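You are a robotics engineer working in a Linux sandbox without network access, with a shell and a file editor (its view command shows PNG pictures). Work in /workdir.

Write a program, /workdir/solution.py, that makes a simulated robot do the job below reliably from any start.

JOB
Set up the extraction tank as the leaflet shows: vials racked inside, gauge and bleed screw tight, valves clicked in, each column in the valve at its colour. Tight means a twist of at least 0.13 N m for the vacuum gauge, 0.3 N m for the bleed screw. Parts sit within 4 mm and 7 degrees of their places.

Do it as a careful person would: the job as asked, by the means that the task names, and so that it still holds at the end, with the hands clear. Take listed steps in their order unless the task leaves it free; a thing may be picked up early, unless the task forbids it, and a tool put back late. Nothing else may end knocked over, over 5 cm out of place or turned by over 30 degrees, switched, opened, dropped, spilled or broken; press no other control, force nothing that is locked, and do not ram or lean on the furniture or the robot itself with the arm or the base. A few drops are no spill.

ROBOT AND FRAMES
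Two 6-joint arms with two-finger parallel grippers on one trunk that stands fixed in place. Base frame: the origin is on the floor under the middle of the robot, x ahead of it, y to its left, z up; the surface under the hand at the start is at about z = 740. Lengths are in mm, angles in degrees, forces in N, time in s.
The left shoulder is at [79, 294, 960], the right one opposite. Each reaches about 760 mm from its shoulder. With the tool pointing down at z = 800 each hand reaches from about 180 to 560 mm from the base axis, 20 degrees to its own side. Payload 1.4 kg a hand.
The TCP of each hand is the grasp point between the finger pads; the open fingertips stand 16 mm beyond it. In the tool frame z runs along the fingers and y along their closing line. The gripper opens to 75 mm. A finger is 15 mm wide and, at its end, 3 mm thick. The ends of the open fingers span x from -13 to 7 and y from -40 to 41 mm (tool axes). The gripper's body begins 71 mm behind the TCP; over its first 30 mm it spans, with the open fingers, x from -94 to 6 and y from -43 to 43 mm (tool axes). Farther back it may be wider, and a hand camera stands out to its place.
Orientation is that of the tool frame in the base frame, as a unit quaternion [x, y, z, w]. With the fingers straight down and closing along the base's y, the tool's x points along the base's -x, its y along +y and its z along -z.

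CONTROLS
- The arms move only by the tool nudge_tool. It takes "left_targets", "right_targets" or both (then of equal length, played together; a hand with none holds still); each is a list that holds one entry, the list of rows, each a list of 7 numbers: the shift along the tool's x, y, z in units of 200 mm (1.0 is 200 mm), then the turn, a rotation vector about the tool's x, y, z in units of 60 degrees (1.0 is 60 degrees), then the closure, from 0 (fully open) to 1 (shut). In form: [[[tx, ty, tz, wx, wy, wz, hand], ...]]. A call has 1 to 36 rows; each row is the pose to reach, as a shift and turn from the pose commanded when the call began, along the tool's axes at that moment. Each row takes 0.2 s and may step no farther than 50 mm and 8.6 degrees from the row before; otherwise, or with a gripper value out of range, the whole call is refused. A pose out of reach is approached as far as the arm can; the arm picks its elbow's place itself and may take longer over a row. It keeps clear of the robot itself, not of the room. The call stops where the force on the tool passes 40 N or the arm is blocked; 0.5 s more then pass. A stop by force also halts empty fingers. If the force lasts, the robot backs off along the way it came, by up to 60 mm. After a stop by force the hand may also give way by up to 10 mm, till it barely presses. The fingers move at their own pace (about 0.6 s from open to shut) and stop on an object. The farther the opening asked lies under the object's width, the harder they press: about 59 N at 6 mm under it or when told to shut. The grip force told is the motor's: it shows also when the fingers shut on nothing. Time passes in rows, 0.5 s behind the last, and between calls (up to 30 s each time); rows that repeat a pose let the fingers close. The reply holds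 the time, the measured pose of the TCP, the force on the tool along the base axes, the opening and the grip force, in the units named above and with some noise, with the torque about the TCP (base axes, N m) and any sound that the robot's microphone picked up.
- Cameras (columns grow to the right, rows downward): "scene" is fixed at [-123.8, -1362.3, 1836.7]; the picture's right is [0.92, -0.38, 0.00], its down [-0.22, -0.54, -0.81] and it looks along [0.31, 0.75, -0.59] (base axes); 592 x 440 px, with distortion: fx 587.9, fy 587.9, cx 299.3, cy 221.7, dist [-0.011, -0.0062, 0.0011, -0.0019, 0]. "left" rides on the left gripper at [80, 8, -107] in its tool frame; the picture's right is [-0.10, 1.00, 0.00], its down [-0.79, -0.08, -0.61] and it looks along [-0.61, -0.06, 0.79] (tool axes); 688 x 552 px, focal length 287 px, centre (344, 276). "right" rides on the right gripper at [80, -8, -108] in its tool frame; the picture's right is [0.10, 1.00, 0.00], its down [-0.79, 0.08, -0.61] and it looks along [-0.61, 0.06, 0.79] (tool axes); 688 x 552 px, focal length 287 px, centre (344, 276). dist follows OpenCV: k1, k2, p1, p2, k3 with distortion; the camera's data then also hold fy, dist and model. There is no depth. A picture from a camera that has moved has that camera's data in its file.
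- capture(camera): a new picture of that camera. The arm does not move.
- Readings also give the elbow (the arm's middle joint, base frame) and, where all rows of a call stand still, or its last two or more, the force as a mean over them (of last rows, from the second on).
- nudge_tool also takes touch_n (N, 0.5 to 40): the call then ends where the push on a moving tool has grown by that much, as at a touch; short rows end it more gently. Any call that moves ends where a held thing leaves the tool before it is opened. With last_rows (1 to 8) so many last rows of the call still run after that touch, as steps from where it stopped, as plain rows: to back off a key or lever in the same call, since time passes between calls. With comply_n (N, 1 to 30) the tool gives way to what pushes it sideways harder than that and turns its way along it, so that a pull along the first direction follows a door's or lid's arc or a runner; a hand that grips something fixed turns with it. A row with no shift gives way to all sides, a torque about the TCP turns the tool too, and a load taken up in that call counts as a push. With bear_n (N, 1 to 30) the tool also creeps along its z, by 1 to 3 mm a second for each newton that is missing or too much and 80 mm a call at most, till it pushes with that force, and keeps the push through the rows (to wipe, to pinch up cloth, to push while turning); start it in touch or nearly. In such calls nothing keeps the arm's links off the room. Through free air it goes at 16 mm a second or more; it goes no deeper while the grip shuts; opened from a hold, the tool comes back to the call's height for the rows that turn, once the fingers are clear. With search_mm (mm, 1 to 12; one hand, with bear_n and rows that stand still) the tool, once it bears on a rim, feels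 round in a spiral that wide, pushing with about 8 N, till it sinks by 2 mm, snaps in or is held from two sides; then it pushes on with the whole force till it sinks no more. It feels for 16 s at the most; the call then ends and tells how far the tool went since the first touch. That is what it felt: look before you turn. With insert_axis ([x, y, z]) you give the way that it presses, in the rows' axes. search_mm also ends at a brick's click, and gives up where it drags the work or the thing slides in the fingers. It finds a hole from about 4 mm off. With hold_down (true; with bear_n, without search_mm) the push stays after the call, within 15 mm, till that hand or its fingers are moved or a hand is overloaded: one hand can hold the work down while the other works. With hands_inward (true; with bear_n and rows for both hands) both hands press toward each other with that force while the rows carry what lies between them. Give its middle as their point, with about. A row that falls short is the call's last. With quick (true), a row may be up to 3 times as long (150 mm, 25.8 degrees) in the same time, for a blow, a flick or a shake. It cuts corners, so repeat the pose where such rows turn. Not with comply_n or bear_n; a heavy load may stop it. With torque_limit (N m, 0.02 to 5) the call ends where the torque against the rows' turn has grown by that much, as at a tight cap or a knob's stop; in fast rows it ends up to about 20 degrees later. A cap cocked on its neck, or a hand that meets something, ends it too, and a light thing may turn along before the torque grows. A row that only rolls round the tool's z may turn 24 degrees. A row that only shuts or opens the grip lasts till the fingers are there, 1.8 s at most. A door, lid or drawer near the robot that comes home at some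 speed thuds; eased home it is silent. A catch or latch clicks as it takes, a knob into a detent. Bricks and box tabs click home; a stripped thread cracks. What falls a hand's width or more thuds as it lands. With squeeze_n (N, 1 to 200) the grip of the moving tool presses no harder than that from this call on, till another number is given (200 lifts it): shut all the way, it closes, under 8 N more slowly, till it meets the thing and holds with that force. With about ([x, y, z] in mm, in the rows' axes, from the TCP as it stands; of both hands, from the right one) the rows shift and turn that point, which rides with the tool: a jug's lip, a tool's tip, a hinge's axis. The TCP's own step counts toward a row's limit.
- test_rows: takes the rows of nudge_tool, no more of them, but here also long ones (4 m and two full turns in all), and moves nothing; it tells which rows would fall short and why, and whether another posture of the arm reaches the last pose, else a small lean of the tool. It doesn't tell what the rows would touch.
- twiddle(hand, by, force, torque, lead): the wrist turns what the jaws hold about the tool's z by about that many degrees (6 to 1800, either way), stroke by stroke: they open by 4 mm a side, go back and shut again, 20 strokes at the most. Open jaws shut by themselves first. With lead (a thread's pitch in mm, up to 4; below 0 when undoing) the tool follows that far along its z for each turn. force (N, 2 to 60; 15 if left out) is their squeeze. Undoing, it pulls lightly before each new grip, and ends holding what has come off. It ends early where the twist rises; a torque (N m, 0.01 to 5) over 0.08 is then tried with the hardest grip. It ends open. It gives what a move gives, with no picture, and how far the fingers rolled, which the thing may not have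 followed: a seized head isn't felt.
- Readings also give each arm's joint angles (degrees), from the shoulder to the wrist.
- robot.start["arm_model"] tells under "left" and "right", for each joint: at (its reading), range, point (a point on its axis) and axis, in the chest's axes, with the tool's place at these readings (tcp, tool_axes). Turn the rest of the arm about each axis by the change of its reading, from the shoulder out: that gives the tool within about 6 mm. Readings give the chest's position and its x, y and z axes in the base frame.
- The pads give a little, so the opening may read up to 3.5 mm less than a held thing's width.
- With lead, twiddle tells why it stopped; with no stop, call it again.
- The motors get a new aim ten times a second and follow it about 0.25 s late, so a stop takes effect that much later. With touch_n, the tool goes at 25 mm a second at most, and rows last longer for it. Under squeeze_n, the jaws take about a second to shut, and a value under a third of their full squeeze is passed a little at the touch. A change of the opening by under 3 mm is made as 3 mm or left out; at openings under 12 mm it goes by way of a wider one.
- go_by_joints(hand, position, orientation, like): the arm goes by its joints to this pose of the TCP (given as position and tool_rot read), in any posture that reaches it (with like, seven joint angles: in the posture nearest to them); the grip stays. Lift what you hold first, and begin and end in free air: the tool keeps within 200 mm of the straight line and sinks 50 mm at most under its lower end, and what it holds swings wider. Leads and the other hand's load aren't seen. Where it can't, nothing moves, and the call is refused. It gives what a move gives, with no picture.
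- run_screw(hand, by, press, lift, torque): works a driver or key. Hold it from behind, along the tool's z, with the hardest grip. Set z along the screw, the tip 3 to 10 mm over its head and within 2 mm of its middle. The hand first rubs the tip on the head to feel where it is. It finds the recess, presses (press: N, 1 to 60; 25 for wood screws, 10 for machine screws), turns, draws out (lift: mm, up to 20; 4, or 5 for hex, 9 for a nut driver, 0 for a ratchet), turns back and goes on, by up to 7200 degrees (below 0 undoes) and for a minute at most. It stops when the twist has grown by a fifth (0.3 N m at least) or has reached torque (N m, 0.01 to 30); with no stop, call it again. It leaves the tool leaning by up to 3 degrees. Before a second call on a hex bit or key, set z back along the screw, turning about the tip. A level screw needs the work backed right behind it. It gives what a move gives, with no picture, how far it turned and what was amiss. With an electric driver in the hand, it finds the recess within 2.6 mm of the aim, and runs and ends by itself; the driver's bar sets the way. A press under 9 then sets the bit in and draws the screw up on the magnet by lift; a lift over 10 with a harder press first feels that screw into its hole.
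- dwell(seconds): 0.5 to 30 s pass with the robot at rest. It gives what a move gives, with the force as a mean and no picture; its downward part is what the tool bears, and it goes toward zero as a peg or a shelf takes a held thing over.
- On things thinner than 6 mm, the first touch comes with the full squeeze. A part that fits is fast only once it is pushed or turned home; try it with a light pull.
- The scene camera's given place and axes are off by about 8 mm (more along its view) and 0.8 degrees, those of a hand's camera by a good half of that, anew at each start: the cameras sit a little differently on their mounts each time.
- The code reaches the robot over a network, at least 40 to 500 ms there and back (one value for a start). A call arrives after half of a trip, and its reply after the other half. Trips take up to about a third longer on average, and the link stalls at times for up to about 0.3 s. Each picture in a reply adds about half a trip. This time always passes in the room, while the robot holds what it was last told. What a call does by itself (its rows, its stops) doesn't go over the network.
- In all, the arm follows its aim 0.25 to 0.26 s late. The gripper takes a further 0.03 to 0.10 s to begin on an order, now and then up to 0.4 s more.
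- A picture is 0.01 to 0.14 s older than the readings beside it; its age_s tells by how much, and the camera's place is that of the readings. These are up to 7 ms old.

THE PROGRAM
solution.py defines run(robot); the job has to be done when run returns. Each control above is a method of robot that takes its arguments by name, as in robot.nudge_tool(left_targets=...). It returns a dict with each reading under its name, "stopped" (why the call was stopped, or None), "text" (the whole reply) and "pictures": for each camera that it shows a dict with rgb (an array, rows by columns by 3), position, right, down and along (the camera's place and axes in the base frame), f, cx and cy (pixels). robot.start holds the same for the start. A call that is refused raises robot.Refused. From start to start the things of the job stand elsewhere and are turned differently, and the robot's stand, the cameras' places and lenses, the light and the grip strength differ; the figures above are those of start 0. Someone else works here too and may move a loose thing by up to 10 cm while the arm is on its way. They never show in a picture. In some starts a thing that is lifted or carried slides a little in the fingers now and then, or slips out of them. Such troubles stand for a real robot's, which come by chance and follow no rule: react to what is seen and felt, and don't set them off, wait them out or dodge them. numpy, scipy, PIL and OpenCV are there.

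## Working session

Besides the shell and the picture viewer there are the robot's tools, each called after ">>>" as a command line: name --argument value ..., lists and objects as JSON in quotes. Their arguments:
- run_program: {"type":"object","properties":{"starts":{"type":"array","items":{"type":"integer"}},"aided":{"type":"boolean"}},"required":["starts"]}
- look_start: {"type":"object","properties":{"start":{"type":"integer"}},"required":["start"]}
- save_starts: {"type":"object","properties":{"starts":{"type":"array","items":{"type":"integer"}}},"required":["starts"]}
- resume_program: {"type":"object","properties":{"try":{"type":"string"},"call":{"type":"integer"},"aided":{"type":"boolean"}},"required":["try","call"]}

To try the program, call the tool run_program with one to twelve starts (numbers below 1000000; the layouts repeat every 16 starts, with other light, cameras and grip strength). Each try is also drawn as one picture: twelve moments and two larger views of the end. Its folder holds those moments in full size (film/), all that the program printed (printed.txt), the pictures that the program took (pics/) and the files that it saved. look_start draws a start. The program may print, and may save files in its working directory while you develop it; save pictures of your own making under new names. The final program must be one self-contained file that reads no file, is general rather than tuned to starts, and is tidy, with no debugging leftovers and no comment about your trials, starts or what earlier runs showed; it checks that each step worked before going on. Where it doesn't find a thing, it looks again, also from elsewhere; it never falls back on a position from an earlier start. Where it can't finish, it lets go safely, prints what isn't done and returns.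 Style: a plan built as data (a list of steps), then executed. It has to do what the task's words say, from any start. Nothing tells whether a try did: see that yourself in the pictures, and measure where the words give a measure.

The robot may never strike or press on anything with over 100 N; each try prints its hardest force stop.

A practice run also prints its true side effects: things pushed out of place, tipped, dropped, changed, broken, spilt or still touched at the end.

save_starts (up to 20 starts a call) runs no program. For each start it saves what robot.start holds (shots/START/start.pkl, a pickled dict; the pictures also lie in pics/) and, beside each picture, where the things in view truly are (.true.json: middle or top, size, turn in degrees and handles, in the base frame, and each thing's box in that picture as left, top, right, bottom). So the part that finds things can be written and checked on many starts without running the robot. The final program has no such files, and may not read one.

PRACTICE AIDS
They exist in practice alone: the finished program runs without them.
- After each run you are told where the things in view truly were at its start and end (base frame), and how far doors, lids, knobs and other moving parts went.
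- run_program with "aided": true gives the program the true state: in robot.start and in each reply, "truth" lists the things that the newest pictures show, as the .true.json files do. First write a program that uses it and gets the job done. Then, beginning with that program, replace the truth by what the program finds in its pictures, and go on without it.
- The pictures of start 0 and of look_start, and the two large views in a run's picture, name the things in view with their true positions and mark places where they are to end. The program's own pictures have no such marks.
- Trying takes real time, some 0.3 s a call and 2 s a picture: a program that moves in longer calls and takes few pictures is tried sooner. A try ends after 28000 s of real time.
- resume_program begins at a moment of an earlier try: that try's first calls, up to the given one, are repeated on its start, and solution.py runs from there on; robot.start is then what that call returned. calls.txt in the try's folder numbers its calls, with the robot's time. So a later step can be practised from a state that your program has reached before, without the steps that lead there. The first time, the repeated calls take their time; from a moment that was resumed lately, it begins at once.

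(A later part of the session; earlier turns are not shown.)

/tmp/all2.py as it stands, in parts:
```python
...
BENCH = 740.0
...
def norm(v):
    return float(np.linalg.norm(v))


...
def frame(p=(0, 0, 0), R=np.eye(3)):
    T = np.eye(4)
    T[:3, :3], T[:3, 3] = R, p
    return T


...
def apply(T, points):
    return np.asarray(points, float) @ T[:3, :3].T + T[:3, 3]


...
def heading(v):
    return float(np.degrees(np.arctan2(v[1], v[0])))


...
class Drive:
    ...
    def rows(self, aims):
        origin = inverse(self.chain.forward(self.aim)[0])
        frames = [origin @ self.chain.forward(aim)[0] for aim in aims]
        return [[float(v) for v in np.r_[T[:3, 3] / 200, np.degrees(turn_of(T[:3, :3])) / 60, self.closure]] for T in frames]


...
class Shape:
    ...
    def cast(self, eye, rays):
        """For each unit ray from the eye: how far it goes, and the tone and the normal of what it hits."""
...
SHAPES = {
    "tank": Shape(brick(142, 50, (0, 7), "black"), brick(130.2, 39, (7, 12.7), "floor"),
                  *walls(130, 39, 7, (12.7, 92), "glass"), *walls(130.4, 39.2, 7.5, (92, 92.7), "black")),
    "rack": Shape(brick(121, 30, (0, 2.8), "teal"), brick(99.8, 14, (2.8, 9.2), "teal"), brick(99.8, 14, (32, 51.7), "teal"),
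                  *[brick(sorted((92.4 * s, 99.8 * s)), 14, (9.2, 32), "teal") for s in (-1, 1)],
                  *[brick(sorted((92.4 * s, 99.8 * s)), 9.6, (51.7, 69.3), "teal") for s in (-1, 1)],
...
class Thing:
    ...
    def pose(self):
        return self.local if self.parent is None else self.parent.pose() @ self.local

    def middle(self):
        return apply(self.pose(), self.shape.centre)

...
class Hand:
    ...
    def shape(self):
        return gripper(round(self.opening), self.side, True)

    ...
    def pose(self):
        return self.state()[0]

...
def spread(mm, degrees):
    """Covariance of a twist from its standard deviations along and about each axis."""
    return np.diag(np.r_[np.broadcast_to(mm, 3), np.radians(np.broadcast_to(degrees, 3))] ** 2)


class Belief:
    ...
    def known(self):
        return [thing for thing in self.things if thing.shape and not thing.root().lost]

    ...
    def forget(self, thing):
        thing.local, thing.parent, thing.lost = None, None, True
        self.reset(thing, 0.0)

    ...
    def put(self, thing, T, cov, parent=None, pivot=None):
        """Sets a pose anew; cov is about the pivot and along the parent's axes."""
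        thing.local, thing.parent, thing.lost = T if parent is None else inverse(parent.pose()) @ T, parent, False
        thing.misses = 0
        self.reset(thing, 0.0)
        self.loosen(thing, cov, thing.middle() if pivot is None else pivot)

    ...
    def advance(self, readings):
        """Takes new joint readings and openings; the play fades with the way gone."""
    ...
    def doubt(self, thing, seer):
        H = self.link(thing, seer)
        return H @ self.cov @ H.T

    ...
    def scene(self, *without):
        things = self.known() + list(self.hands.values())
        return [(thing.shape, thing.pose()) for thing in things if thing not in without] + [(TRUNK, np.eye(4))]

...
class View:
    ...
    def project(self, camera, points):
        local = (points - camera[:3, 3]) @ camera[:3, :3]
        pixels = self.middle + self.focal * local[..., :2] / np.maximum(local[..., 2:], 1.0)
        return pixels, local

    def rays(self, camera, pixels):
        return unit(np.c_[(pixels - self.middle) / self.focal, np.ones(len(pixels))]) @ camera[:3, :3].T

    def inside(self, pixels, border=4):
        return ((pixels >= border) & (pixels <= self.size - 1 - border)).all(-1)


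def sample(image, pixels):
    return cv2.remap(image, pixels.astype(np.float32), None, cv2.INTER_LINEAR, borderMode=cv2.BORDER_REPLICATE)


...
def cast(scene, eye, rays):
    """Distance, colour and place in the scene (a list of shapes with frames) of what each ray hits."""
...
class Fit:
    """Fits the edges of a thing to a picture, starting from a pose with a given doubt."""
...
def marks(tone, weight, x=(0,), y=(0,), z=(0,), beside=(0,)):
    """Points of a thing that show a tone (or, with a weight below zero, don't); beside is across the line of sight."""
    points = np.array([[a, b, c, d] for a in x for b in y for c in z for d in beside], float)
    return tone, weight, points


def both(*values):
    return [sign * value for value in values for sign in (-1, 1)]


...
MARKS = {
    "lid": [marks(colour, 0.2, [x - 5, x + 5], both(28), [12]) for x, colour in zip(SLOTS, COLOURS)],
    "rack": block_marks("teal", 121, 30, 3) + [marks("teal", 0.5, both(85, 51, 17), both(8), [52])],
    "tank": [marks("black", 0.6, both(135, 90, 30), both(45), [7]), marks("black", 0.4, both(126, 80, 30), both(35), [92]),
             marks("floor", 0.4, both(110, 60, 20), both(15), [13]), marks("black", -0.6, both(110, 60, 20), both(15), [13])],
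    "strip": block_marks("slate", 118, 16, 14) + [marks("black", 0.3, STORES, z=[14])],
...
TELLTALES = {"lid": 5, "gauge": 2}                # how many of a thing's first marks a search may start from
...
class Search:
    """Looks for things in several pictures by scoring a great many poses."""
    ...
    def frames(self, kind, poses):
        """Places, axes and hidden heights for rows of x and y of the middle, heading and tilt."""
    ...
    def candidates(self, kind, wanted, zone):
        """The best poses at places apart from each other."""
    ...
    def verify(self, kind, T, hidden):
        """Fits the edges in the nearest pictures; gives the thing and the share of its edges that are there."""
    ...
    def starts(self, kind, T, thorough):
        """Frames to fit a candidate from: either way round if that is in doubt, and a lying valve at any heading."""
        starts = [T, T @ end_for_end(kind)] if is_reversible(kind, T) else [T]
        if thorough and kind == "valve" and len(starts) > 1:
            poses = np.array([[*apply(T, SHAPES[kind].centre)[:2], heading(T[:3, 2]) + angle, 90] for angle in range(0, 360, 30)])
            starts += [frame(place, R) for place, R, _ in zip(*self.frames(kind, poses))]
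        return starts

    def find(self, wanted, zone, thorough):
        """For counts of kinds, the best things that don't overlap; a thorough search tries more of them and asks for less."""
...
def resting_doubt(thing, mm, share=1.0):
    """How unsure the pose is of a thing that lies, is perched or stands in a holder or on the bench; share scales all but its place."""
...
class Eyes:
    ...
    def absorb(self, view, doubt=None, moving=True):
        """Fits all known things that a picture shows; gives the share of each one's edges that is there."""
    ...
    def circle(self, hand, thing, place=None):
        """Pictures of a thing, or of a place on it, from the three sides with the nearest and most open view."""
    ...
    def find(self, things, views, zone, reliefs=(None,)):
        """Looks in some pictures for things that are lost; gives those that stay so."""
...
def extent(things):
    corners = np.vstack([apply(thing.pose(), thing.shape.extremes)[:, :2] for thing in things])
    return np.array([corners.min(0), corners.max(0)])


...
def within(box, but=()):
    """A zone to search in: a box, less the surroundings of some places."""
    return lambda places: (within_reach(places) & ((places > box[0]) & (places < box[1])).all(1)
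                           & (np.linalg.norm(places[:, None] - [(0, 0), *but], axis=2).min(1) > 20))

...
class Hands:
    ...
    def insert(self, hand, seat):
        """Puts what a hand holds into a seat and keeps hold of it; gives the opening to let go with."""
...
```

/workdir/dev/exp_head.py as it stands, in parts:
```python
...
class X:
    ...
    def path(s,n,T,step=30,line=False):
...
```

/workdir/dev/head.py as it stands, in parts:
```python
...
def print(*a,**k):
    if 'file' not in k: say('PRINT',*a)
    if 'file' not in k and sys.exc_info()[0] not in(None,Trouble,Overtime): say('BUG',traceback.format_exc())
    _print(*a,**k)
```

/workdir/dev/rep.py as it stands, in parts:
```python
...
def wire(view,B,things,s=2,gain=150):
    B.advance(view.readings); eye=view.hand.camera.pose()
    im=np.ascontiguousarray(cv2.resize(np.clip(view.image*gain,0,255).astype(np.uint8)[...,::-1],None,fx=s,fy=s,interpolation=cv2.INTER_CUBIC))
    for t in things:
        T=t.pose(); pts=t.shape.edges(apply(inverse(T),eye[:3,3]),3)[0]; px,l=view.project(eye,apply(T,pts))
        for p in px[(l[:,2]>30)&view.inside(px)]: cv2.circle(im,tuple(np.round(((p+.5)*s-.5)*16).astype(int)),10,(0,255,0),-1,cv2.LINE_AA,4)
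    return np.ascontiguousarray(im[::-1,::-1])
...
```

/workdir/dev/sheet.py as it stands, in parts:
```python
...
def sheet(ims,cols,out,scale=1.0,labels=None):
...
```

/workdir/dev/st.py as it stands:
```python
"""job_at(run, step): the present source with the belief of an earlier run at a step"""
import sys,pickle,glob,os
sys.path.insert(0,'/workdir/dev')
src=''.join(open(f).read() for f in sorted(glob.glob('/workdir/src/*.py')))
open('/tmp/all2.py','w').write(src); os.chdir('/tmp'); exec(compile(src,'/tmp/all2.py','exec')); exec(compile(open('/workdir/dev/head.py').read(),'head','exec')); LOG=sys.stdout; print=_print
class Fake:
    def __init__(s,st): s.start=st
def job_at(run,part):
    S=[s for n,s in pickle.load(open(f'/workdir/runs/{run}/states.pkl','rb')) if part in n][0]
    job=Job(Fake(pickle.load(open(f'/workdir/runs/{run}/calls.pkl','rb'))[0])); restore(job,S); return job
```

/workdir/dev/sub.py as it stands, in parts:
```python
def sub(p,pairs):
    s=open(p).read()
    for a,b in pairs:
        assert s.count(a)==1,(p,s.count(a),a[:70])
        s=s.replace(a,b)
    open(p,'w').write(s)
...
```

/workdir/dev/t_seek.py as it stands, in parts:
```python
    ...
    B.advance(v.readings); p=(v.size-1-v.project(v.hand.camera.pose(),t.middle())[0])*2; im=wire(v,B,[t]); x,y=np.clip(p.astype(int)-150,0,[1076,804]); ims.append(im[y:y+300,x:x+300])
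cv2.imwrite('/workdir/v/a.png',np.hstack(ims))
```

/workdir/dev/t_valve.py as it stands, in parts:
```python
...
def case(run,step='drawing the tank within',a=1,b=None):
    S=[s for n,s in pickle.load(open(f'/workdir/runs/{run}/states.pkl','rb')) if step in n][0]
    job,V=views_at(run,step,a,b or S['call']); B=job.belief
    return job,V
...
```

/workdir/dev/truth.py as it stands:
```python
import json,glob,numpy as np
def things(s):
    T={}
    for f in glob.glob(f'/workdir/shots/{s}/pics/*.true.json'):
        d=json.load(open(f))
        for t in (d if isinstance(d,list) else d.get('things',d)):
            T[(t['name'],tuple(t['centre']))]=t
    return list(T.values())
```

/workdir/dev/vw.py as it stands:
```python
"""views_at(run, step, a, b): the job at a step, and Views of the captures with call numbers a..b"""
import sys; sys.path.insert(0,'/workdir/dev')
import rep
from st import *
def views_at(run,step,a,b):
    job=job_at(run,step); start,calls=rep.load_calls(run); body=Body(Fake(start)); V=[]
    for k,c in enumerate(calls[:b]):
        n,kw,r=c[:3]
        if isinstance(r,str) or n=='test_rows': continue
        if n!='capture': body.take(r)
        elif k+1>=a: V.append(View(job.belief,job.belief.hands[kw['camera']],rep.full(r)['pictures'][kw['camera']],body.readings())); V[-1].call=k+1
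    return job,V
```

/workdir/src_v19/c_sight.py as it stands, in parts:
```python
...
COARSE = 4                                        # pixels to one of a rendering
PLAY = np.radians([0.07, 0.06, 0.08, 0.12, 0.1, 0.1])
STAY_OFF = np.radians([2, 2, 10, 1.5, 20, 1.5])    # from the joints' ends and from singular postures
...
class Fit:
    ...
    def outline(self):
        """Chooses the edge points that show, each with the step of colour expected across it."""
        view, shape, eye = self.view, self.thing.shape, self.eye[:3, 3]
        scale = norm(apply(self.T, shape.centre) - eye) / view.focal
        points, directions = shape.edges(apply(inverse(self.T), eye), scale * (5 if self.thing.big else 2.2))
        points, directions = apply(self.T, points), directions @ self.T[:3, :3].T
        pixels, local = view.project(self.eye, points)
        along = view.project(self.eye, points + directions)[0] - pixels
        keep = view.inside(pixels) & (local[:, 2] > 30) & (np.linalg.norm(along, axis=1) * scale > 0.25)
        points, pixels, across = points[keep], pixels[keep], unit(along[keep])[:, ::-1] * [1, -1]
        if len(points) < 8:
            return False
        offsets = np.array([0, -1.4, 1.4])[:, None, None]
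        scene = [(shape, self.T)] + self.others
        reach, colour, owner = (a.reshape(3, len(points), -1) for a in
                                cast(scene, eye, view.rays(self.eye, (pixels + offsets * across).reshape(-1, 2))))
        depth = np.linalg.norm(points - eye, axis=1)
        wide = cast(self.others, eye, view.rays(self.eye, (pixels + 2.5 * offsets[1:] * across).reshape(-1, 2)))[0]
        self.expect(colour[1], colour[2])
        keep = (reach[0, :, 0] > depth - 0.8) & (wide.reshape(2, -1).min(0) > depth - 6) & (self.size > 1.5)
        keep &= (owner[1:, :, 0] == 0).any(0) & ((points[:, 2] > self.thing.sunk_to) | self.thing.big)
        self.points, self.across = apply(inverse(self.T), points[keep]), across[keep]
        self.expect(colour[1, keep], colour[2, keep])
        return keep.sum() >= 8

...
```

```bash
cd /workdir; export OPENBLAS_NUM_THREADS=1; cat > /tmp/b2.py <<'E'
import sys; sys.path.insert(0,'/workdir/dev')
from t_valve import *
def resemblance(fit,margin=9,blur=1.2):
    view, eye = fit.view, fit.eye
    pixels = view.project(eye, apply(fit.T, fit.thing.shape.extremes))[0]
    grid = np.dstack(np.meshgrid(*(np.arange(a - 6, b + 7) for a, b in zip(pixels.min(0), pixels.max(0)))))
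    _, colour, owner = cast([(fit.thing.shape, fit.T)] + fit.others, eye[:3, 3], view.rays(eye, grid.reshape(-1, 2)))
    near = (cv2.dilate((owner == 0).astype(np.uint8).reshape(grid.shape[:2]), np.ones((margin, margin))) > 0) & view.inside(grid)
    expected = cv2.GaussianBlur(np.minimum(colour, view.ceiling).reshape(*near.shape, 3), (0, 0), blur)
    if near.sum()<20: return 0
    return np.corrcoef(expected[near].ravel(), sample(view.image, grid)[near].ravel())[0, 1]
import st
FITS=[]
_init=Fit.__init__
def init(s,*a): _init(s,*a); FITS.append(s)
Fit.__init__=init
MARKS['valve']=[marks("black", 1, z=[15, 22, 28], beside=both(3.5)), marks("white", 0.3, z=[3,6]),marks("black", -0.7, z=[15, 22, 28], beside=both(12)),
              marks("black", -0.25, z=[42]), marks("black", -0.25, z=[3]), marks("white",-0.2,z=[3],beside=both(9))]
for run in sys.argv[1:]:
    job,V=case(run); B=job.belief; vs=job.parts['valve']
    true=[t.middle() for t in vs if not t.lost]+([np.array([232,50,747.])] if run.endswith('61') else [])
    for t in vs: t.lost=True
    zone=within(extent(t for t in B.known() if t.big)+[[-150,-200],[40,200]])
    S=Search(B,V); C=S.candidates('valve',32,zone); C.sort(key=lambda c:-c[0]); rows=[]
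    for sc,T,hidden in C:
        best=None
        for start in S.starts('valve',T,False):
            FITS.clear(); th,sup=S.verify('valve',start,hidden); F=[f for f in FITS if f.amount>5]
            if best is None or sup>best[0]: best=sup,th,[resemblance(f) for f in F],[f.amount for f in F]
        sup,th,ncc,am=best; d=min(norm(th.middle()-p) for p in true)
        rows.append((d,sc,sup,np.average(ncc,weights=am) if ncc else 0,th.middle(),abs(th.local[2,2])>.9,len(ncc)))
    print(run)
    for r in sorted(rows,key=lambda r:-r[3])[:10]: print('   %s d%4.0f score %.2f sup %.2f ncc %.2f'%('T' if r[0]<6 else ' ',*r[:4]),r[4],'up'*int(r[5]),r[6],flush=True)
E
(python /tmp/b2.py 019_start61 019_start95 019_start62  > /tmp/o1.txt 2>&1 &) ; python /tmp/b2.py 019_start111 019_start51 019_start82 ; sleep 20; cat /tmp/o1.txt
```

```text
019_start111
   T d   1 score 0.18 sup 0.85 ncc 0.89 [635.  102.8 747.4]  4
   T d   1 score 0.07 sup 0.78 ncc 0.84 [516.  119.4 761.3] up 4
     d 376 score 0.12 sup 0.58 ncc 0.83 [ 510.3 -286.1  748.4]  3
   T d   5 score 0.29 sup 0.70 ncc 0.82 [518.3 118.6 756.3] up 4
     d 376 score 0.13 sup 0.48 ncc 0.81 [ 539.4 -282.3  747.4]  4
     d 374 score 0.13 sup 0.67 ncc 0.80 [ 410.6 -280.2  756. ] up 4
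   T d   1 score 0.20 sup 0.78 ncc 0.76 [467.9 119.4 761.4] up 4
   T d   2 score 0.47 sup 0.90 ncc 0.75 [474.8  88.7 747.6]  4
   T d   1 score 0.29 sup 0.89 ncc 0.75 [475.2  88.5 747.4]  4
   T d   1 score 0.28 sup 0.80 ncc 0.75 [468.  119.4 761.4] up 4
019_start51
   T d   1 score 0.34 sup 0.89 ncc 0.92 [359.8 167.9 761.3] up 4
   T d   1 score 0.39 sup 0.90 ncc 0.91 [359.9 167.9 761.3] up 4
   T d   3 score 0.58 sup 0.91 ncc 0.89 [459.3 201.6 747. ]  4
   T d   2 score 0.43 sup 0.91 ncc 0.89 [459.9 201.3 746.8]  4
   T d   1 score 0.16 sup 0.75 ncc 0.81 [216.2 168.2 761.3] up 4
   T d   4 score 0.24 sup 0.65 ncc 0.78 [217.  167.4 756.4] up 4
     d 306 score 0.24 sup 0.61 ncc 0.77 [ 141.5 -142.8  748.1]  1
   T d   1 score 0.49 sup 0.72 ncc 0.75 [263.4 138.1 746.5]  4
   T d   1 score 0.37 sup 0.62 ncc 0.75 [263.2 138.2 747.1]  4
   T d   1 score 0.49 sup 0.88 ncc 0.73 [300.9 131.4 746.9]  4
019_start82
   T d   1 score 0.10 sup 0.92 ncc 0.91 [252.2 171.2 761.2] up 4
     d 373 score 0.24 sup 0.59 ncc 0.89 [ 134.7 -182.6  748.1]  1
   T d   2 score 0.38 sup 0.92 ncc 0.89 [457.9 167.9 746.6]  4
   T d   2 score 0.20 sup 0.92 ncc 0.89 [458.2 167.5 746.6]  4
   T d   1 score 0.23 sup 0.88 ncc 0.87 [252.4 171.  761.3] up 4
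     d 236 score 0.30 sup 0.41 ncc 0.85 [432.9 -94.8 752.3]  4
     d 220 score 0.24 sup 0.38 ncc 0.84 [438.  -76.7 749.5]  4
     d 186 score 0.26 sup 0.58 ncc 0.81 [429.9 -43.3 748.1]  4
     d  61 score 0.22 sup 0.58 ncc 0.79 [424.7  99.2 747.8]  4
     d  86 score 0.25 sup 0.35 ncc 0.78 [428.1  66.5 752.1]  4
019_start61
   T d   0 score 0.18 sup 0.85 ncc 0.89 [267.5  19.9 761.4] up 4
   T d   0 score 0.07 sup 0.83 ncc 0.88 [267.6  19.7 761.3] up 4
   T d   1 score 0.32 sup 0.77 ncc 0.88 [363.9  20.2 761.4] up 4
   T d   1 score 0.27 sup 0.76 ncc 0.87 [363.9  20.2 761.4] up 4
   T d   1 score 0.16 sup 0.80 ncc 0.83 [315.4  20.  761.5] up 4
   T d   1 score 0.25 sup 0.80 ncc 0.83 [315.4  20.  761.5] up 4
   T d   2 score 0.41 sup 0.87 ncc 0.83 [509.7  46.2 746.5]  4
   T d   3 score 0.27 sup 0.83 ncc 0.82 [509.3  46.6 746.7]  4
     d 385 score 0.14 sup 0.64 ncc 0.77 [ 399.7 -363.8  756. ] up 4
     d  99 score 0.29 sup 0.25 ncc 0.74 [141.8  91.2 747.6]  2
019_start95
   T d   3 score 0.26 sup 0.87 ncc 0.95 [632.8 102.8 748.1]  4
   T d   1 score 0.31 sup 0.88 ncc 0.95 [634.5 102.3 747.2]  4
   T d   1 score 0.03 sup 0.78 ncc 0.83 [515.8 119.3 761.2] up 4
   T d   5 score 0.35 sup 0.74 ncc 0.82 [518.4 118.2 756.3] up 4
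   T d   1 score 0.20 sup 0.85 ncc 0.78 [468.  119.4 761.2] up 4
     d  30 score 0.24 sup 0.24 ncc 0.77 [516.5 147.5 750.9]  4
     d 371 score 0.23 sup 0.27 ncc 0.77 [ 546.6 -276.3  747.1]  3
   T d   2 score 0.49 sup 0.81 ncc 0.75 [474.5  88.8 747.5]  4
   T d   1 score 0.38 sup 0.82 ncc 0.75 [475.1  88.4 746.9]  4
   T d   5 score 0.25 sup 0.74 ncc 0.74 [469.8 118.4 756.3] up 4
019_start62
   T d   1 score 0.55 sup 0.90 ncc 0.94 [603.2  26.9 761. ] up 4
   T d   1 score 0.49 sup 0.92 ncc 0.93 [603.2  26.9 761. ] up 4
   T d   2 score 0.49 sup 0.91 ncc 0.88 [547.8 -56.8 747.3]  4
   T d   1 score 0.41 sup 0.87 ncc 0.84 [510.  -12.4 746.8]  4
     d 445 score 0.31 sup 0.11 ncc 0.84 [ 397.2 -476.2  746.8]  2
   T d   1 score 0.25 sup 0.93 ncc 0.83 [384.6  49.6 747.1]  4
   T d   1 score 0.50 sup 0.91 ncc 0.83 [384.7  49.4 747.5]  4
   T d   4 score 0.33 sup 0.79 ncc 0.83 [508.  -11.4 748.4]  4
   T d   2 score 0.50 sup 0.91 ncc 0.81 [339.2  38.5 748.3]  4
   T d   1 score 0.26 sup 0.92 ncc 0.81 [339.2  38.1 747.2]  4
```

```bash
cd /workdir; export OPENBLAS_NUM_THREADS=1; cat > /tmp/b3.py <<'E'
import sys; sys.path.insert(0,'/workdir/dev')
from t_valve import *
import rep
job,V=views_at('019_start61','valve 5',657,783); B=job.belief
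print([(v.call,v.hand.name[0]) for v in V])
V0=list(MARKS['valve'])
VA=[marks("black", 1, z=[15, 22, 28], beside=both(3.5)), marks("white", 0.3, z=[3,6]),marks("black", -0.7, z=[15, 22, 28], beside=both(12)),
              marks("black", -0.25, z=[42]), marks("black", -0.25, z=[3]), marks("white",-0.2,z=[3],beside=both(9))]
VB=[marks("black", 1, z=[15, 22, 28], beside=both(3.5)), marks("white", 0.5, z=[3,6]),marks("black", -0.7, z=[15, 22, 28], beside=both(12)),
              marks("black", -0.25, z=[42]), marks("black", -0.25, z=[3]), marks("white",-0.4,z=[3],beside=both(9))]
close=V[-3:]; t=[t for t in job.parts['valve'] if t.lost][0]
for v in V[-12:]: job.eyes.absorb(v)
for n,m,tt in (('old',V0,1),('A',VA,2),('B',VB,2)):
    MARKS['valve']=m; TELLTALES['valve']=tt
    S=Search(B,close); C=S.candidates('valve',24,within(np.array([232,50])+[[-30],[30]])); C.sort(key=lambda c:-c[0])
    print(n,[(round(float(c[0]),2),apply(c[1],SHAPES['valve'].centre).round(),c[1][:3,2].round(1)) for c in C[:3]])
    F=S.find({'valve':1},within(np.array([232,50])+[[-30],[30]]),True)
    print([(f.middle(),f.local[:3,2]) for f in F])
    for f in F:
        B.put(t,f.local,resting_doubt(f,4)); print([round(s.get(t,0),2) for s in [job.eyes.absorb(v) for v in close]])
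        ims=[]
        for v in close:
            px=v.project(v.eye(),t.middle())[0]; im=rep.wire(v,B,[t],5)[::-1,::-1]; x,y=(px*5).astype(int); ims.append(np.ascontiguousarray(im[max(y-200,0):y+200,max(x-200,0):x+200][::-1,::-1]))
        rep.sheet(ims,3,'/workdir/v/a.png'); B.forget(t)
E
python /tmp/b3.py
```

```text
[(658, 'r'), (660, 'r'), (662, 'r'), (664, 'r'), (666, 'r'), (669, 'l'), (671, 'l'), (673, 'l'), (675, 'l'), (677, 'l'), (680, 'r'), (682, 'r'), (684, 'r'), (686, 'r'), (688, 'r'), (690, 'r'), (692, 'r'), (694, 'r'), (696, 'r'), (699, 'r'), (701, 'r'), (704, 'r'), (707, 'r'), (710, 'r'), (712, 'r'), (715, 'l'), (717, 'l'), (719, 'l'), (721, 'l'), (723, 'l'), (725, 'l'), (727, 'l'), (730, 'r'), (732, 'r'), (734, 'r'), (737, 'r'), (740, 'r'), (742, 'r'), (745, 'r'), (748, 'r'), (750, 'r'), (752, 'r'), (754, 'r'), (756, 'r'), (758, 'r'), (760, 'r'), (762, 'r'), (764, 'r'), (766, 'r'), (769, 'r'), (772, 'r'), (774, 'r'), (779, 'l'), (781, 'l'), (783, 'l')]
old [(0.33, array([227.,  54., 749.]), array([ 0.9,  0.4, -0.1])), (0.26, array([243.,  61., 748.]), array([-0.9, -0.4, -0. ])), (0.24, array([196.,  19., 747.]), array([-0.1,  1. ,  0. ]))]
[]
A [(0.35, array([228.,  52., 747.]), array([0.8, 0.5, 0.2])), (0.31, array([217.,  38., 748.]), array([-0.4, -0.9, -0.1])), (0.22, array([223.,  47., 756.]), array([0., 0., 1.]))]
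[]
B [(0.38, array([215.,  39., 749.]), array([-0.5, -0.9, -0.1])), (0.36, array([228.,  53., 747.]), array([0.9, 0.5, 0.2])), (0.27, array([222.,  46., 756.]), array([0., 0., 1.]))]
[]
```

View /workdir/v/a.png

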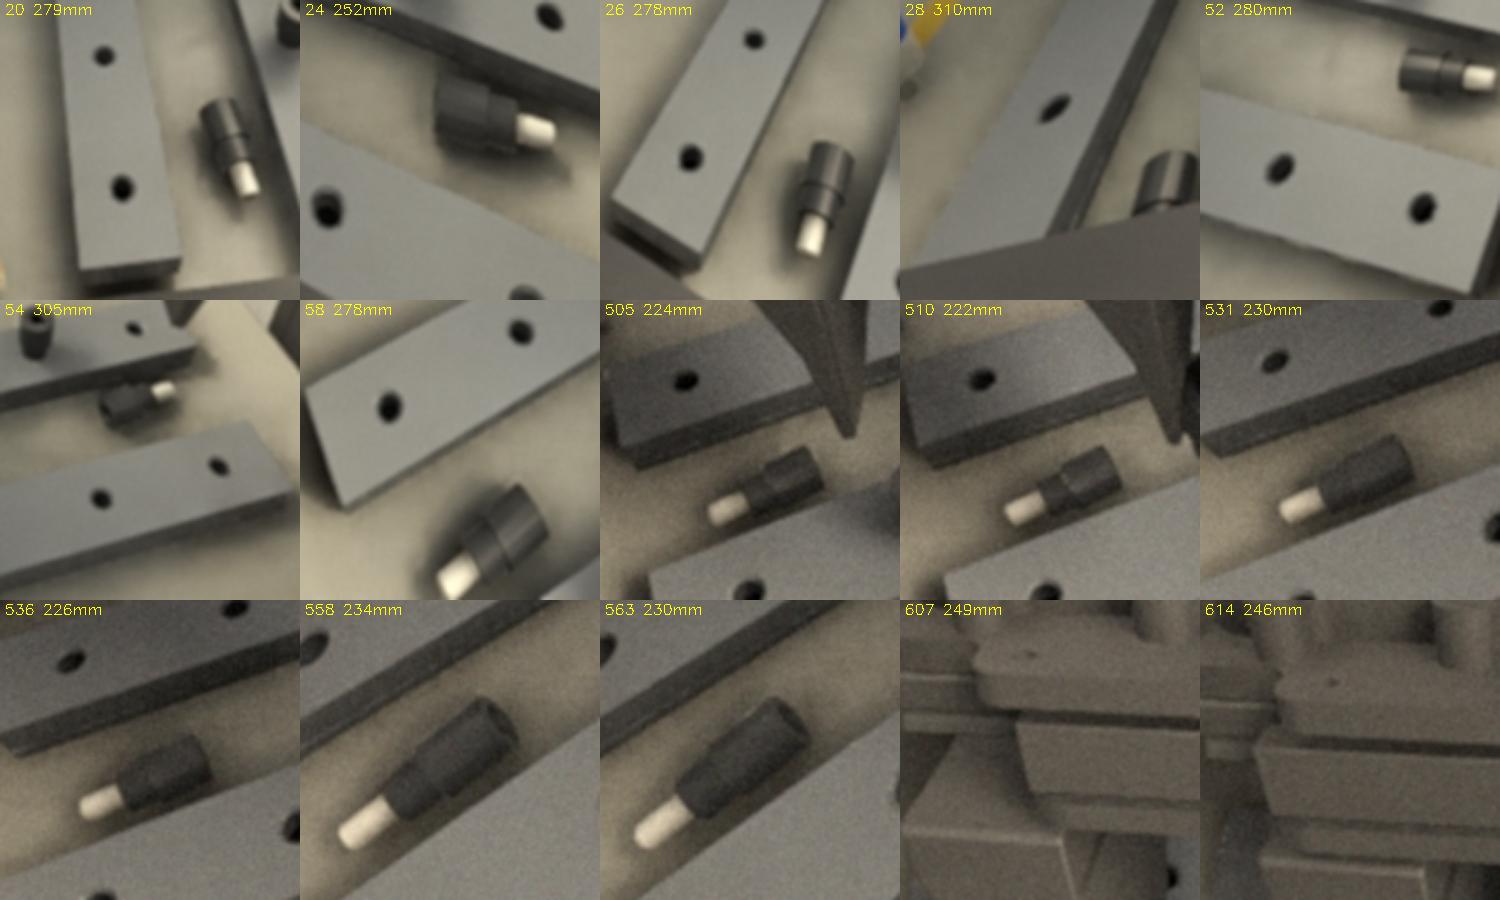

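```bash
cd /workdir; export OPENBLAS_NUM_THREADS=1; cat > /tmp/b3.py <<'E'
import sys; sys.path.insert(0,'/workdir/dev')
from t_valve import *
import rep
job,V=views_at('019_start61','valve 5',657,783); B=job.belief
close=V[-3:]; t=[t for t in job.parts['valve'] if t.lost][0]
for v in V[-12:]: job.eyes.absorb(v)
S=Search(B,close); ims=[]; raw=[]
res=[]
for h in range(0,360,20):
    T=[frame(p,R) for p,R,_ in zip(*S.frames('valve',np.array([[231,51,h,90.]])))][0]
    th,s=S.verify('valve',T,0); res.append((s,h,th))
res.sort(key=lambda r:-r[0]); print([(round(s,2),h,th.middle().round()) for s,h,th in res[:5]])
B.put(t,res[0][2].local,resting_doubt(res[0][2],4))
for v in close:
    B.advance(v.readings); f=Fit(v,t,t.pose(),B.doubt(t,v.hand.camera)+spread(1.5,2),B.scene(t)); print(f.support,f.amount,norm(t.middle()-v.eye()[:3,3]), 'sure',np.average(f.sure,weights=f.worth**2),'near',np.average(abs(f.errors)<1.2,weights=f.worth**2))
    px=v.project(v.eye(),t.middle())[0]; x,y=(px*8).astype(int)
    im=rep.wire(v,B,[],8)[::-1,::-1].copy(); raw.append(np.ascontiguousarray(im[max(y-240,0):y+240,max(x-240,0):x+240][::-1,::-1]))
    P=v.project(f.eye,apply(f.T,f.points))[0]
    for p,a,e,s,w in zip(P,f.across,f.errors,f.sure,f.worth):
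        c=(0,255,0) if abs(e)<1.2 and s>.7 else (0,255,255) if abs(e)<1.2 else (0,0,255)
        cv2.circle(im,tuple(((p+.5)*8).astype(int)),int(1+3*w*w),c,-1); cv2.line(im,tuple(((p+.5)*8).astype(int)),tuple(((p+e*a+.5)*8).astype(int)),c,1)
    ims.append(np.ascontiguousarray(im[max(y-240,0):y+240,max(x-240,0):x+240][::-1,::-1]))
rep.sheet(raw+ims,3,'/workdir/v/a.png')
E
python /tmp/b3.py
```

```text
[(np.float64(0.41), 20, array([231.,  51., 747.])), (np.float64(0.37), 0, array([231.,  55., 747.])), (np.float64(0.35), 340, array([231.,  51., 747.])), (np.float64(0.34), 180, array([231.,  51., 747.])), (np.float64(0.3), 260, array([238.,  50., 748.]))]
0.31637364731479406 50.897197222335905 273.9481211395443 sure 0.3827889350438949 near 0.463450819818495
0.4887664482038249 55.52508851680324 274.36951037192733 sure 0.5224812680268475 near 0.6204313031904143
0.4859116190719363 38.669175132058555 274.4378010115937 sure 0.5229836246122385 near 0.5851865044206657
```

View /workdir/v/a.png

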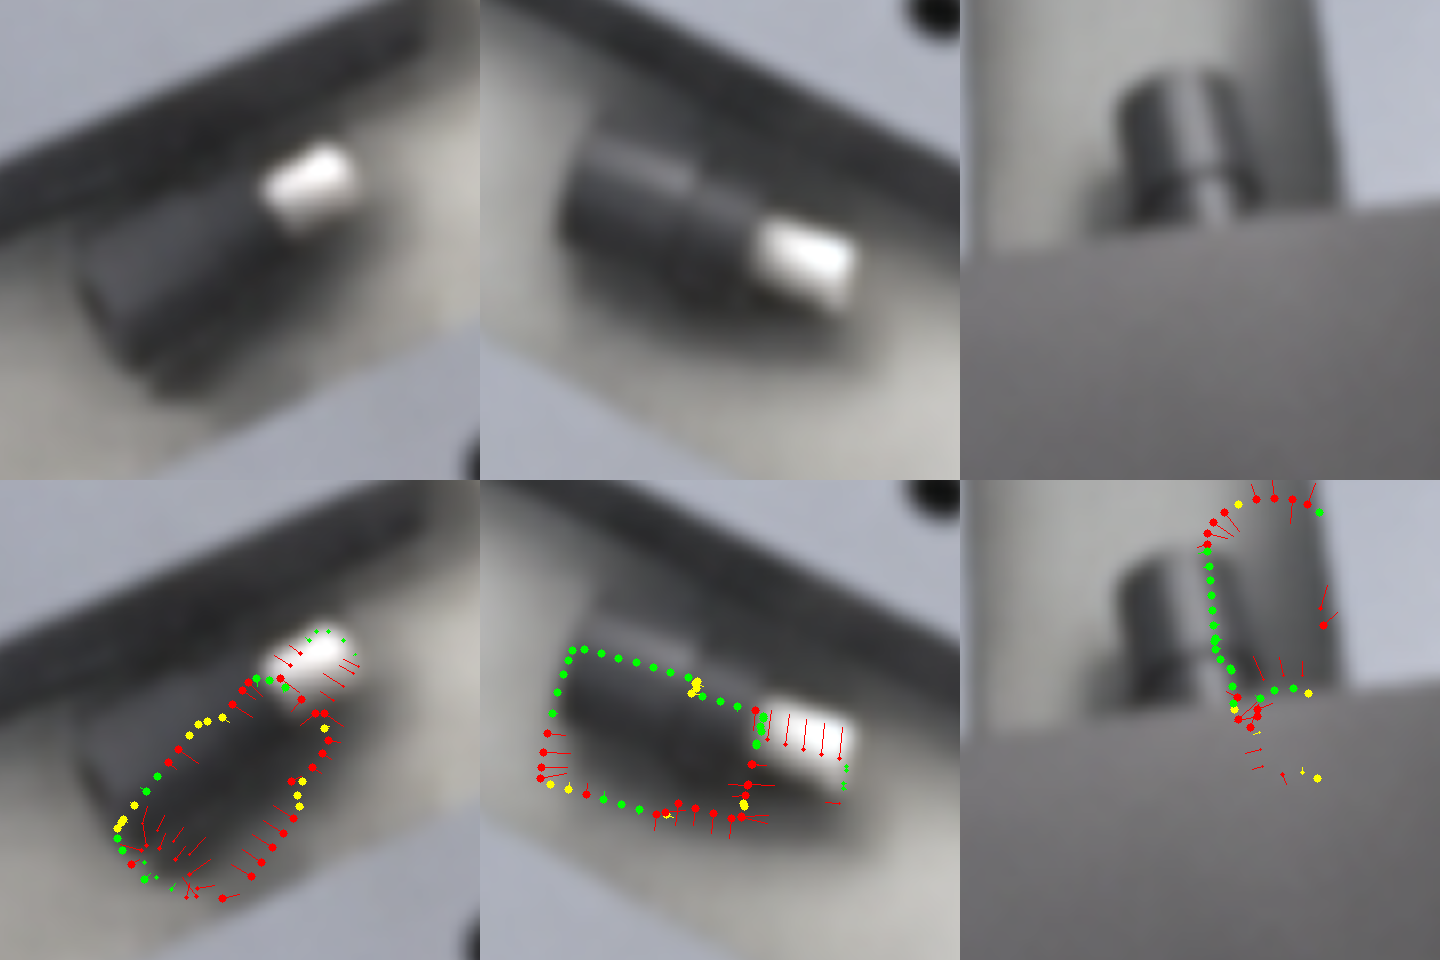

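```bash
cd /workdir; export OPENBLAS_NUM_THREADS=1; python - <<'E'
import sys; sys.path.insert(0,'dev')
from sub import *
sub('src/c_sight.py',[("""        depth = np.linalg.norm(points - eye, axis=1)
""","""        colour[(owner[..., 0] < 0) & (points[:, 2] < BENCH + 16) & (not self.thing.big)] = SHADOW
        depth = np.linalg.norm(points - eye, axis=1)
"""),("""PLAY = np""","""SHADOW = 0.7                                      # how bright the bench is right beside a small thing
PLAY = np""")])
E
cat > /tmp/b2.py <<'E'
import sys; sys.path.insert(0,'/workdir/dev')
from t_valve import *
import st
MARKS['valve']=[marks("black", 1, z=[15, 22, 28], beside=both(3.5)), marks("white", 0.3, z=[3,6]),marks("black", -0.7, z=[15, 22, 28], beside=both(12)),
              marks("black", -0.25, z=[42]), marks("black", -0.25, z=[3]), marks("white",-0.2,z=[3],beside=both(9))]
TELLTALES['valve']=2
for run in sys.argv[1:]:
    job,V=case(run); B=job.belief; vs=job.parts['valve']
    true=[t.middle() for t in vs if not t.lost]+([np.array([229,53,747.])] if run.endswith('61') else [])
    up=[abs(t.pose()[2,2])>.9 for t in vs if not t.lost]+[False]
    for t in vs: t.lost=True
    zone=within(extent(t for t in B.known() if t.big)+[[-150,-200],[40,200]])
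    S=Search(B,V); C=S.candidates('valve',32,zone); C.sort(key=lambda c:-c[0])
    for shade in (1.,.75,.55):
        st.SHADOW=shade; rows=[]
        for sc,T,hidden in C:
            th,sup=max((S.verify('valve',start,hidden) for start in S.starts('valve',T,False)),key=lambda p:p[1])
            rows.append([sup,sc]+[norm(th.middle()-p) for p in true])
        rows=np.array(rows)
        print(run,shade,' '.join('%.2f'%max(rows[rows[:,2+k]<6,0],default=0)+'^'*int(up[k]) for k in range(len(true))),' false',np.sort(rows[rows[:,2:].min(1)>25,0])[::-1][:4].round(2).tolist(),flush=True)
E
(python /tmp/b2.py 019_start61 019_start95 019_start62 019_start56 019_start54 > /tmp/o1.txt 2>&1 &) ; python /tmp/b2.py 019_start111 019_start51 019_start82 019_start85 019_start90; sleep 30; cat /tmp/o1.txt
```

```text
019_start111 1.0 0.89 0.81^ 0.75 0.78^ 0.85  false [0.69, 0.59, 0.49, 0.4]
019_start111 0.75 0.88 0.81^ 0.80 0.78^ 0.84  false [0.69, 0.62, 0.56, 0.49]
019_start111 0.55 0.80 0.81^ 0.84 0.78^ 0.79  false [0.69, 0.61, 0.53, 0.53]
019_start51 1.0 0.92 0.89^ 0.89 0.72 0.75^  false [0.48, 0.45, 0.44, 0.42]
019_start51 0.75 0.91 0.89^ 0.91 0.78 0.75^  false [0.48, 0.47, 0.45, 0.41]
019_start51 0.55 0.87 0.89^ 0.87 0.80 0.75^  false [0.46, 0.45, 0.42, 0.4]
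019_start82 1.0 0.89 0.93 0.92^ 0.65 0.54  false [0.57, 0.55, 0.54, 0.53]
019_start82 0.75 0.89 0.91 0.92^ 0.74 0.66  false [0.58, 0.57, 0.5, 0.48]
019_start82 0.55 0.84 0.87 0.92^ 0.82 0.77  false [0.57, 0.57, 0.51, 0.51]
019_start85 1.0 0.95 0.87 0.91 0.84 0.81  false [0.69, 0.6, 0.47, 0.42]
019_start85 0.75 0.95 0.91 0.91 0.88 0.85  false [0.69, 0.68, 0.6, 0.51]
019_start85 0.55 0.93 0.90 0.90 0.86 0.84  false [0.69, 0.6, 0.58, 0.52]
019_start90 1.0 0.88 0.90 0.87 0.90 0.88  false [0.57, 0.37, 0.35, 0.34]
019_start90 0.75 0.87 0.89 0.88 0.88 0.86  false [0.57, 0.46, 0.41, 0.4]
019_start90 0.55 0.82 0.82 0.84 0.79 0.82  false [0.57, 0.53, 0.41, 0.41]
019_start61 1.0 0.86 0.77^ 0.83^ 0.80^ 0.43  false [0.59, 0.55, 0.36, 0.31]
019_start61 0.75 0.90 0.77^ 0.83^ 0.80^ 0.41  false [0.59, 0.55, 0.54, 0.39]
019_start61 0.55 0.90 0.77^ 0.83^ 0.80^ 0.43  false [0.6, 0.59, 0.55, 0.5]
019_start95 1.0 0.84 0.88 0.85^ 0.76 0.78^  false [0.53, 0.37, 0.33, 0.32]
019_start95 0.75 0.85 0.88 0.85^ 0.80 0.78^  false [0.53, 0.36, 0.35, 0.34]
019_start95 0.55 0.82 0.85 0.85^ 0.85 0.78^  false [0.54, 0.53, 0.47, 0.47]
019_start62 1.0 0.92^ 0.91 0.92 0.90 0.89  false [0.5, 0.44, 0.43, 0.4]
019_start62 0.75 0.92^ 0.92 0.92 0.90 0.87  false [0.5, 0.49, 0.45, 0.44]
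019_start62 0.55 0.92^ 0.88 0.87 0.84 0.80  false [0.53, 0.51, 0.48, 0.48]
019_start56 1.0 0.90 0.86 0.85^ 0.88 0.82  false [0.51, 0.51, 0.4, 0.38]
019_start56 0.75 0.93 0.88 0.85^ 0.87 0.83  false [0.58, 0.56, 0.47, 0.42]
019_start56 0.55 0.89 0.86 0.85^ 0.84 0.80  false [0.59, 0.58, 0.44, 0.41]
019_start54 1.0 0.71 0.90 0.88 0.84^ 0.82  false [0.47, 0.47, 0.46, 0.38]
019_start54 0.75 0.77 0.89 0.85 0.84^ 0.84  false [0.54, 0.46, 0.44, 0.43]
019_start54 0.55 0.71 0.86 0.78 0.84^ 0.83  false [0.54, 0.46, 0.44, 0.4]
```

```bash
cd /workdir; export OPENBLAS_NUM_THREADS=1; cat > /tmp/b3.py <<'E'
import sys; sys.path.insert(0,'/workdir/dev')
from t_valve import *
import rep, st
job,V=views_at('019_start61','valve 5',1,783); B=job.belief
t=[t for t in job.parts['valve'] if t.lost][0]
good=[v for v in V if v.call in (505,510,531,536,558,563)]
S=Search(B,good); res=[]
for h in range(0,360,20):
    T=[frame(p,R) for p,R,_ in zip(*S.frames('valve',np.array([[229,53,h,90.]])))][0]
    th,s=S.verify('valve',T,0); res.append((s,h,th))
res.sort(key=lambda r:-r[0]); print([(round(s,2),h,th.middle().round(),th.local[:3,2].round(2)) for s,h,th in res[:3]])
B.put(t,res[0][2].local,resting_doubt(res[0][2],.5))
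for v in V:
    if norm(t.middle()-v.eye()[:3,3])<420 and (v.call<71 or v.call>656):
        o=[]
        for st.SHADOW in (1,.7,.5):
            B.advance(v.readings); f=Fit(v,t,t.pose(),spread(.7,1),B.scene(t)); o.append('%.2f'%f.support)
        if f.amount>5: print(v.call,v.hand.name[0],'%.0f'%norm(t.middle()-v.eye()[:3,3]),*o,'amount %.0f'%f.amount)
E
python /tmp/b3.py
```

```text
[(np.float64(0.88), 0, array([232.,  52., 746.]), array([1. , 0.1, 0. ])), (np.float64(0.88), 340, array([232.,  51., 746.]), array([1. , 0.1, 0.1])), (np.float64(0.87), 20, array([232.,  52., 746.]), array([1. , 0.1, 0. ]))]
3 r 361 0.79 0.77 0.62 amount 10
5 r 393 0.93 0.97 0.96 amount 17
20 l 281 0.52 0.57 0.61 amount 45
24 l 263 0.42 0.57 0.63 amount 33
26 l 273 0.65 0.76 0.68 amount 44
28 l 296 0.47 0.45 0.35 amount 29
45 r 377 0.91 0.87 0.77 amount 22
52 l 283 0.58 0.67 0.73 amount 41
54 l 319 0.44 0.62 0.75 amount 35
58 l 274 0.58 0.72 0.87 amount 35
60 l 334 0.92 0.94 0.87 amount 36
669 l 265 0.54 0.67 0.71 amount 44
673 l 270 0.35 0.45 0.60 amount 13
675 l 265 0.67 0.75 0.69 amount 45
694 r 385 0.96 0.95 0.99 amount 18
717 l 269 0.60 0.79 0.92 amount 39
719 l 327 0.38 0.47 0.61 amount 31
723 l 264 0.63 0.80 0.94 amount 39
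732 r 365 0.90 0.88 0.82 amount 20
734 r 371 0.94 0.98 0.99 amount 14
737 r 304 0.40 0.39 0.22 amount 14
742 r 362 0.85 0.94 0.83 amount 28
745 r 306 0.48 0.48 0.39 amount 14
750 r 354 0.86 0.90 0.90 amount 27
754 r 358 0.90 0.85 0.74 amount 22
756 r 347 0.97 1.00 1.00 amount 14
774 r 397 0.86 0.88 0.81 amount 15
779 l 275 0.41 0.53 0.71 amount 43
781 l 276 0.55 0.61 0.74 amount 38
783 l 276 0.52 0.49 0.27 amount 35
```

```bash
cd /workdir; export OPENBLAS_NUM_THREADS=1; cat > /tmp/b3.py <<'E'
import sys; sys.path.insert(0,'/workdir/dev')
from t_valve import *
import rep, st
job,V=views_at('019_start61','valve 5',1,783); B=job.belief
t=[t for t in job.parts['valve'] if t.lost][0]
V0=list(MARKS['valve'])
VA=[marks("black", 1, z=[15, 22, 28], beside=both(3.5)), marks("white", 0.3, z=[3,6]),marks("black", -0.7, z=[15, 22, 28], beside=both(12)),
              marks("black", -0.25, z=[42]), marks("black", -0.25, z=[3]), marks("white",-0.2,z=[3],beside=both(9))]
VB=[marks("black", 1, z=[15, 22, 28], beside=both(3.5)), marks("white", 0.6, z=[3,7]),marks("black", -0.7, z=[15, 22, 28], beside=both(12)),
              marks("black", -0.25, z=[42]), marks("black", -0.25, z=[3]), marks("white",-0.6,z=[5],beside=both(8))]
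sets={'survey':[v for v in V if v.call<62],'comb1':[v for v in V if 657<v.call<678],'comb2':[v for v in V if 703<v.call<728],'close':V[-3:]}
st.SHADOW=.65
for name,views in sets.items():
  for n,m,tt in (('old',V0,1),('A',VA,2),('B',VB,2)):
    MARKS['valve']=m; TELLTALES['valve']=tt
    zone=within(np.array([232,52])+[[-30],[30]]) if name=='close' else within(B.area+[[-130,-130],[60,130]])
    S=Search(B,views); C=S.candidates('valve',24,zone); C.sort(key=lambda c:-c[0])
    near=[(k,c) for k,c in enumerate(C) if norm(apply(c[1],SHAPES['valve'].centre)-[232,52,747])<22 and abs(c[1][2,2])<.5]
    print(name,n,[(k,round(float(c[0]),2),apply(c[1],SHAPES['valve'].centre).round().tolist(),round(heading(c[1][:3,2])),'v %.2f'%S.verify('valve',c[1],0)[1]) for k,c in near[:2]],end=' ')
    F=S.find({'valve':1},zone,True); print([(f.middle().round().tolist(),round(heading(f.local[:3,2]))) for f in F],flush=True)
E
python /tmp/b3.py
```

```text
survey old [] [([510.0, 47.0, 746.0], 94)]
survey A [] [([510.0, 47.0, 747.0], 95)]
survey B [(10, 0.38, [232.0, 50.0, 747.0], 8, 'v 0.65')] [([511.0, 46.0, 746.0], 94)]
comb1 old [(14, 0.25, [220.0, 36.0, 751.0], 37, 'v 0.28'), (20, 0.21, [237.0, 58.0, 748.0], -179, 'v 0.39')] []
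comb1 A [(7, 0.24, [235.0, 50.0, 747.0], 5, 'v 0.67'), (9, 0.22, [221.0, 35.0, 747.0], 40, 'v 0.32')] []
comb1 B [(5, 0.31, [229.0, 49.0, 750.0], 9, 'v 0.45')] []
comb2 old [(13, 0.24, [237.0, 59.0, 747.0], -155, 'v 0.31'), (18, 0.2, [219.0, 36.0, 747.0], 33, 'v 0.39')] [([231.0, 51.0, 746.0], 6)]
comb2 A [(5, 0.27, [228.0, 55.0, 747.0], 33, 'v 0.39')] []
comb2 B [(3, 0.32, [227.0, 55.0, 747.0], 32, 'v 0.39')] [([231.0, 51.0, 746.0], 6)]
close old [(0, 0.36, [231.0, 53.0, 747.0], 30, 'v 0.36'), (1, 0.24, [245.0, 63.0, 748.0], -145, 'v 0.32')] []
close A [(0, 0.36, [228.0, 52.0, 747.0], 34, 'v 0.38'), (1, 0.33, [217.0, 37.0, 747.0], -115, 'v 0.28')] []
close B [(0, 0.43, [215.0, 39.0, 748.0], -119, 'v 0.29'), (1, 0.39, [231.0, 53.0, 747.0], 33, 'v 0.36')] [([230.0, 54.0, 747.0], 34)]
```

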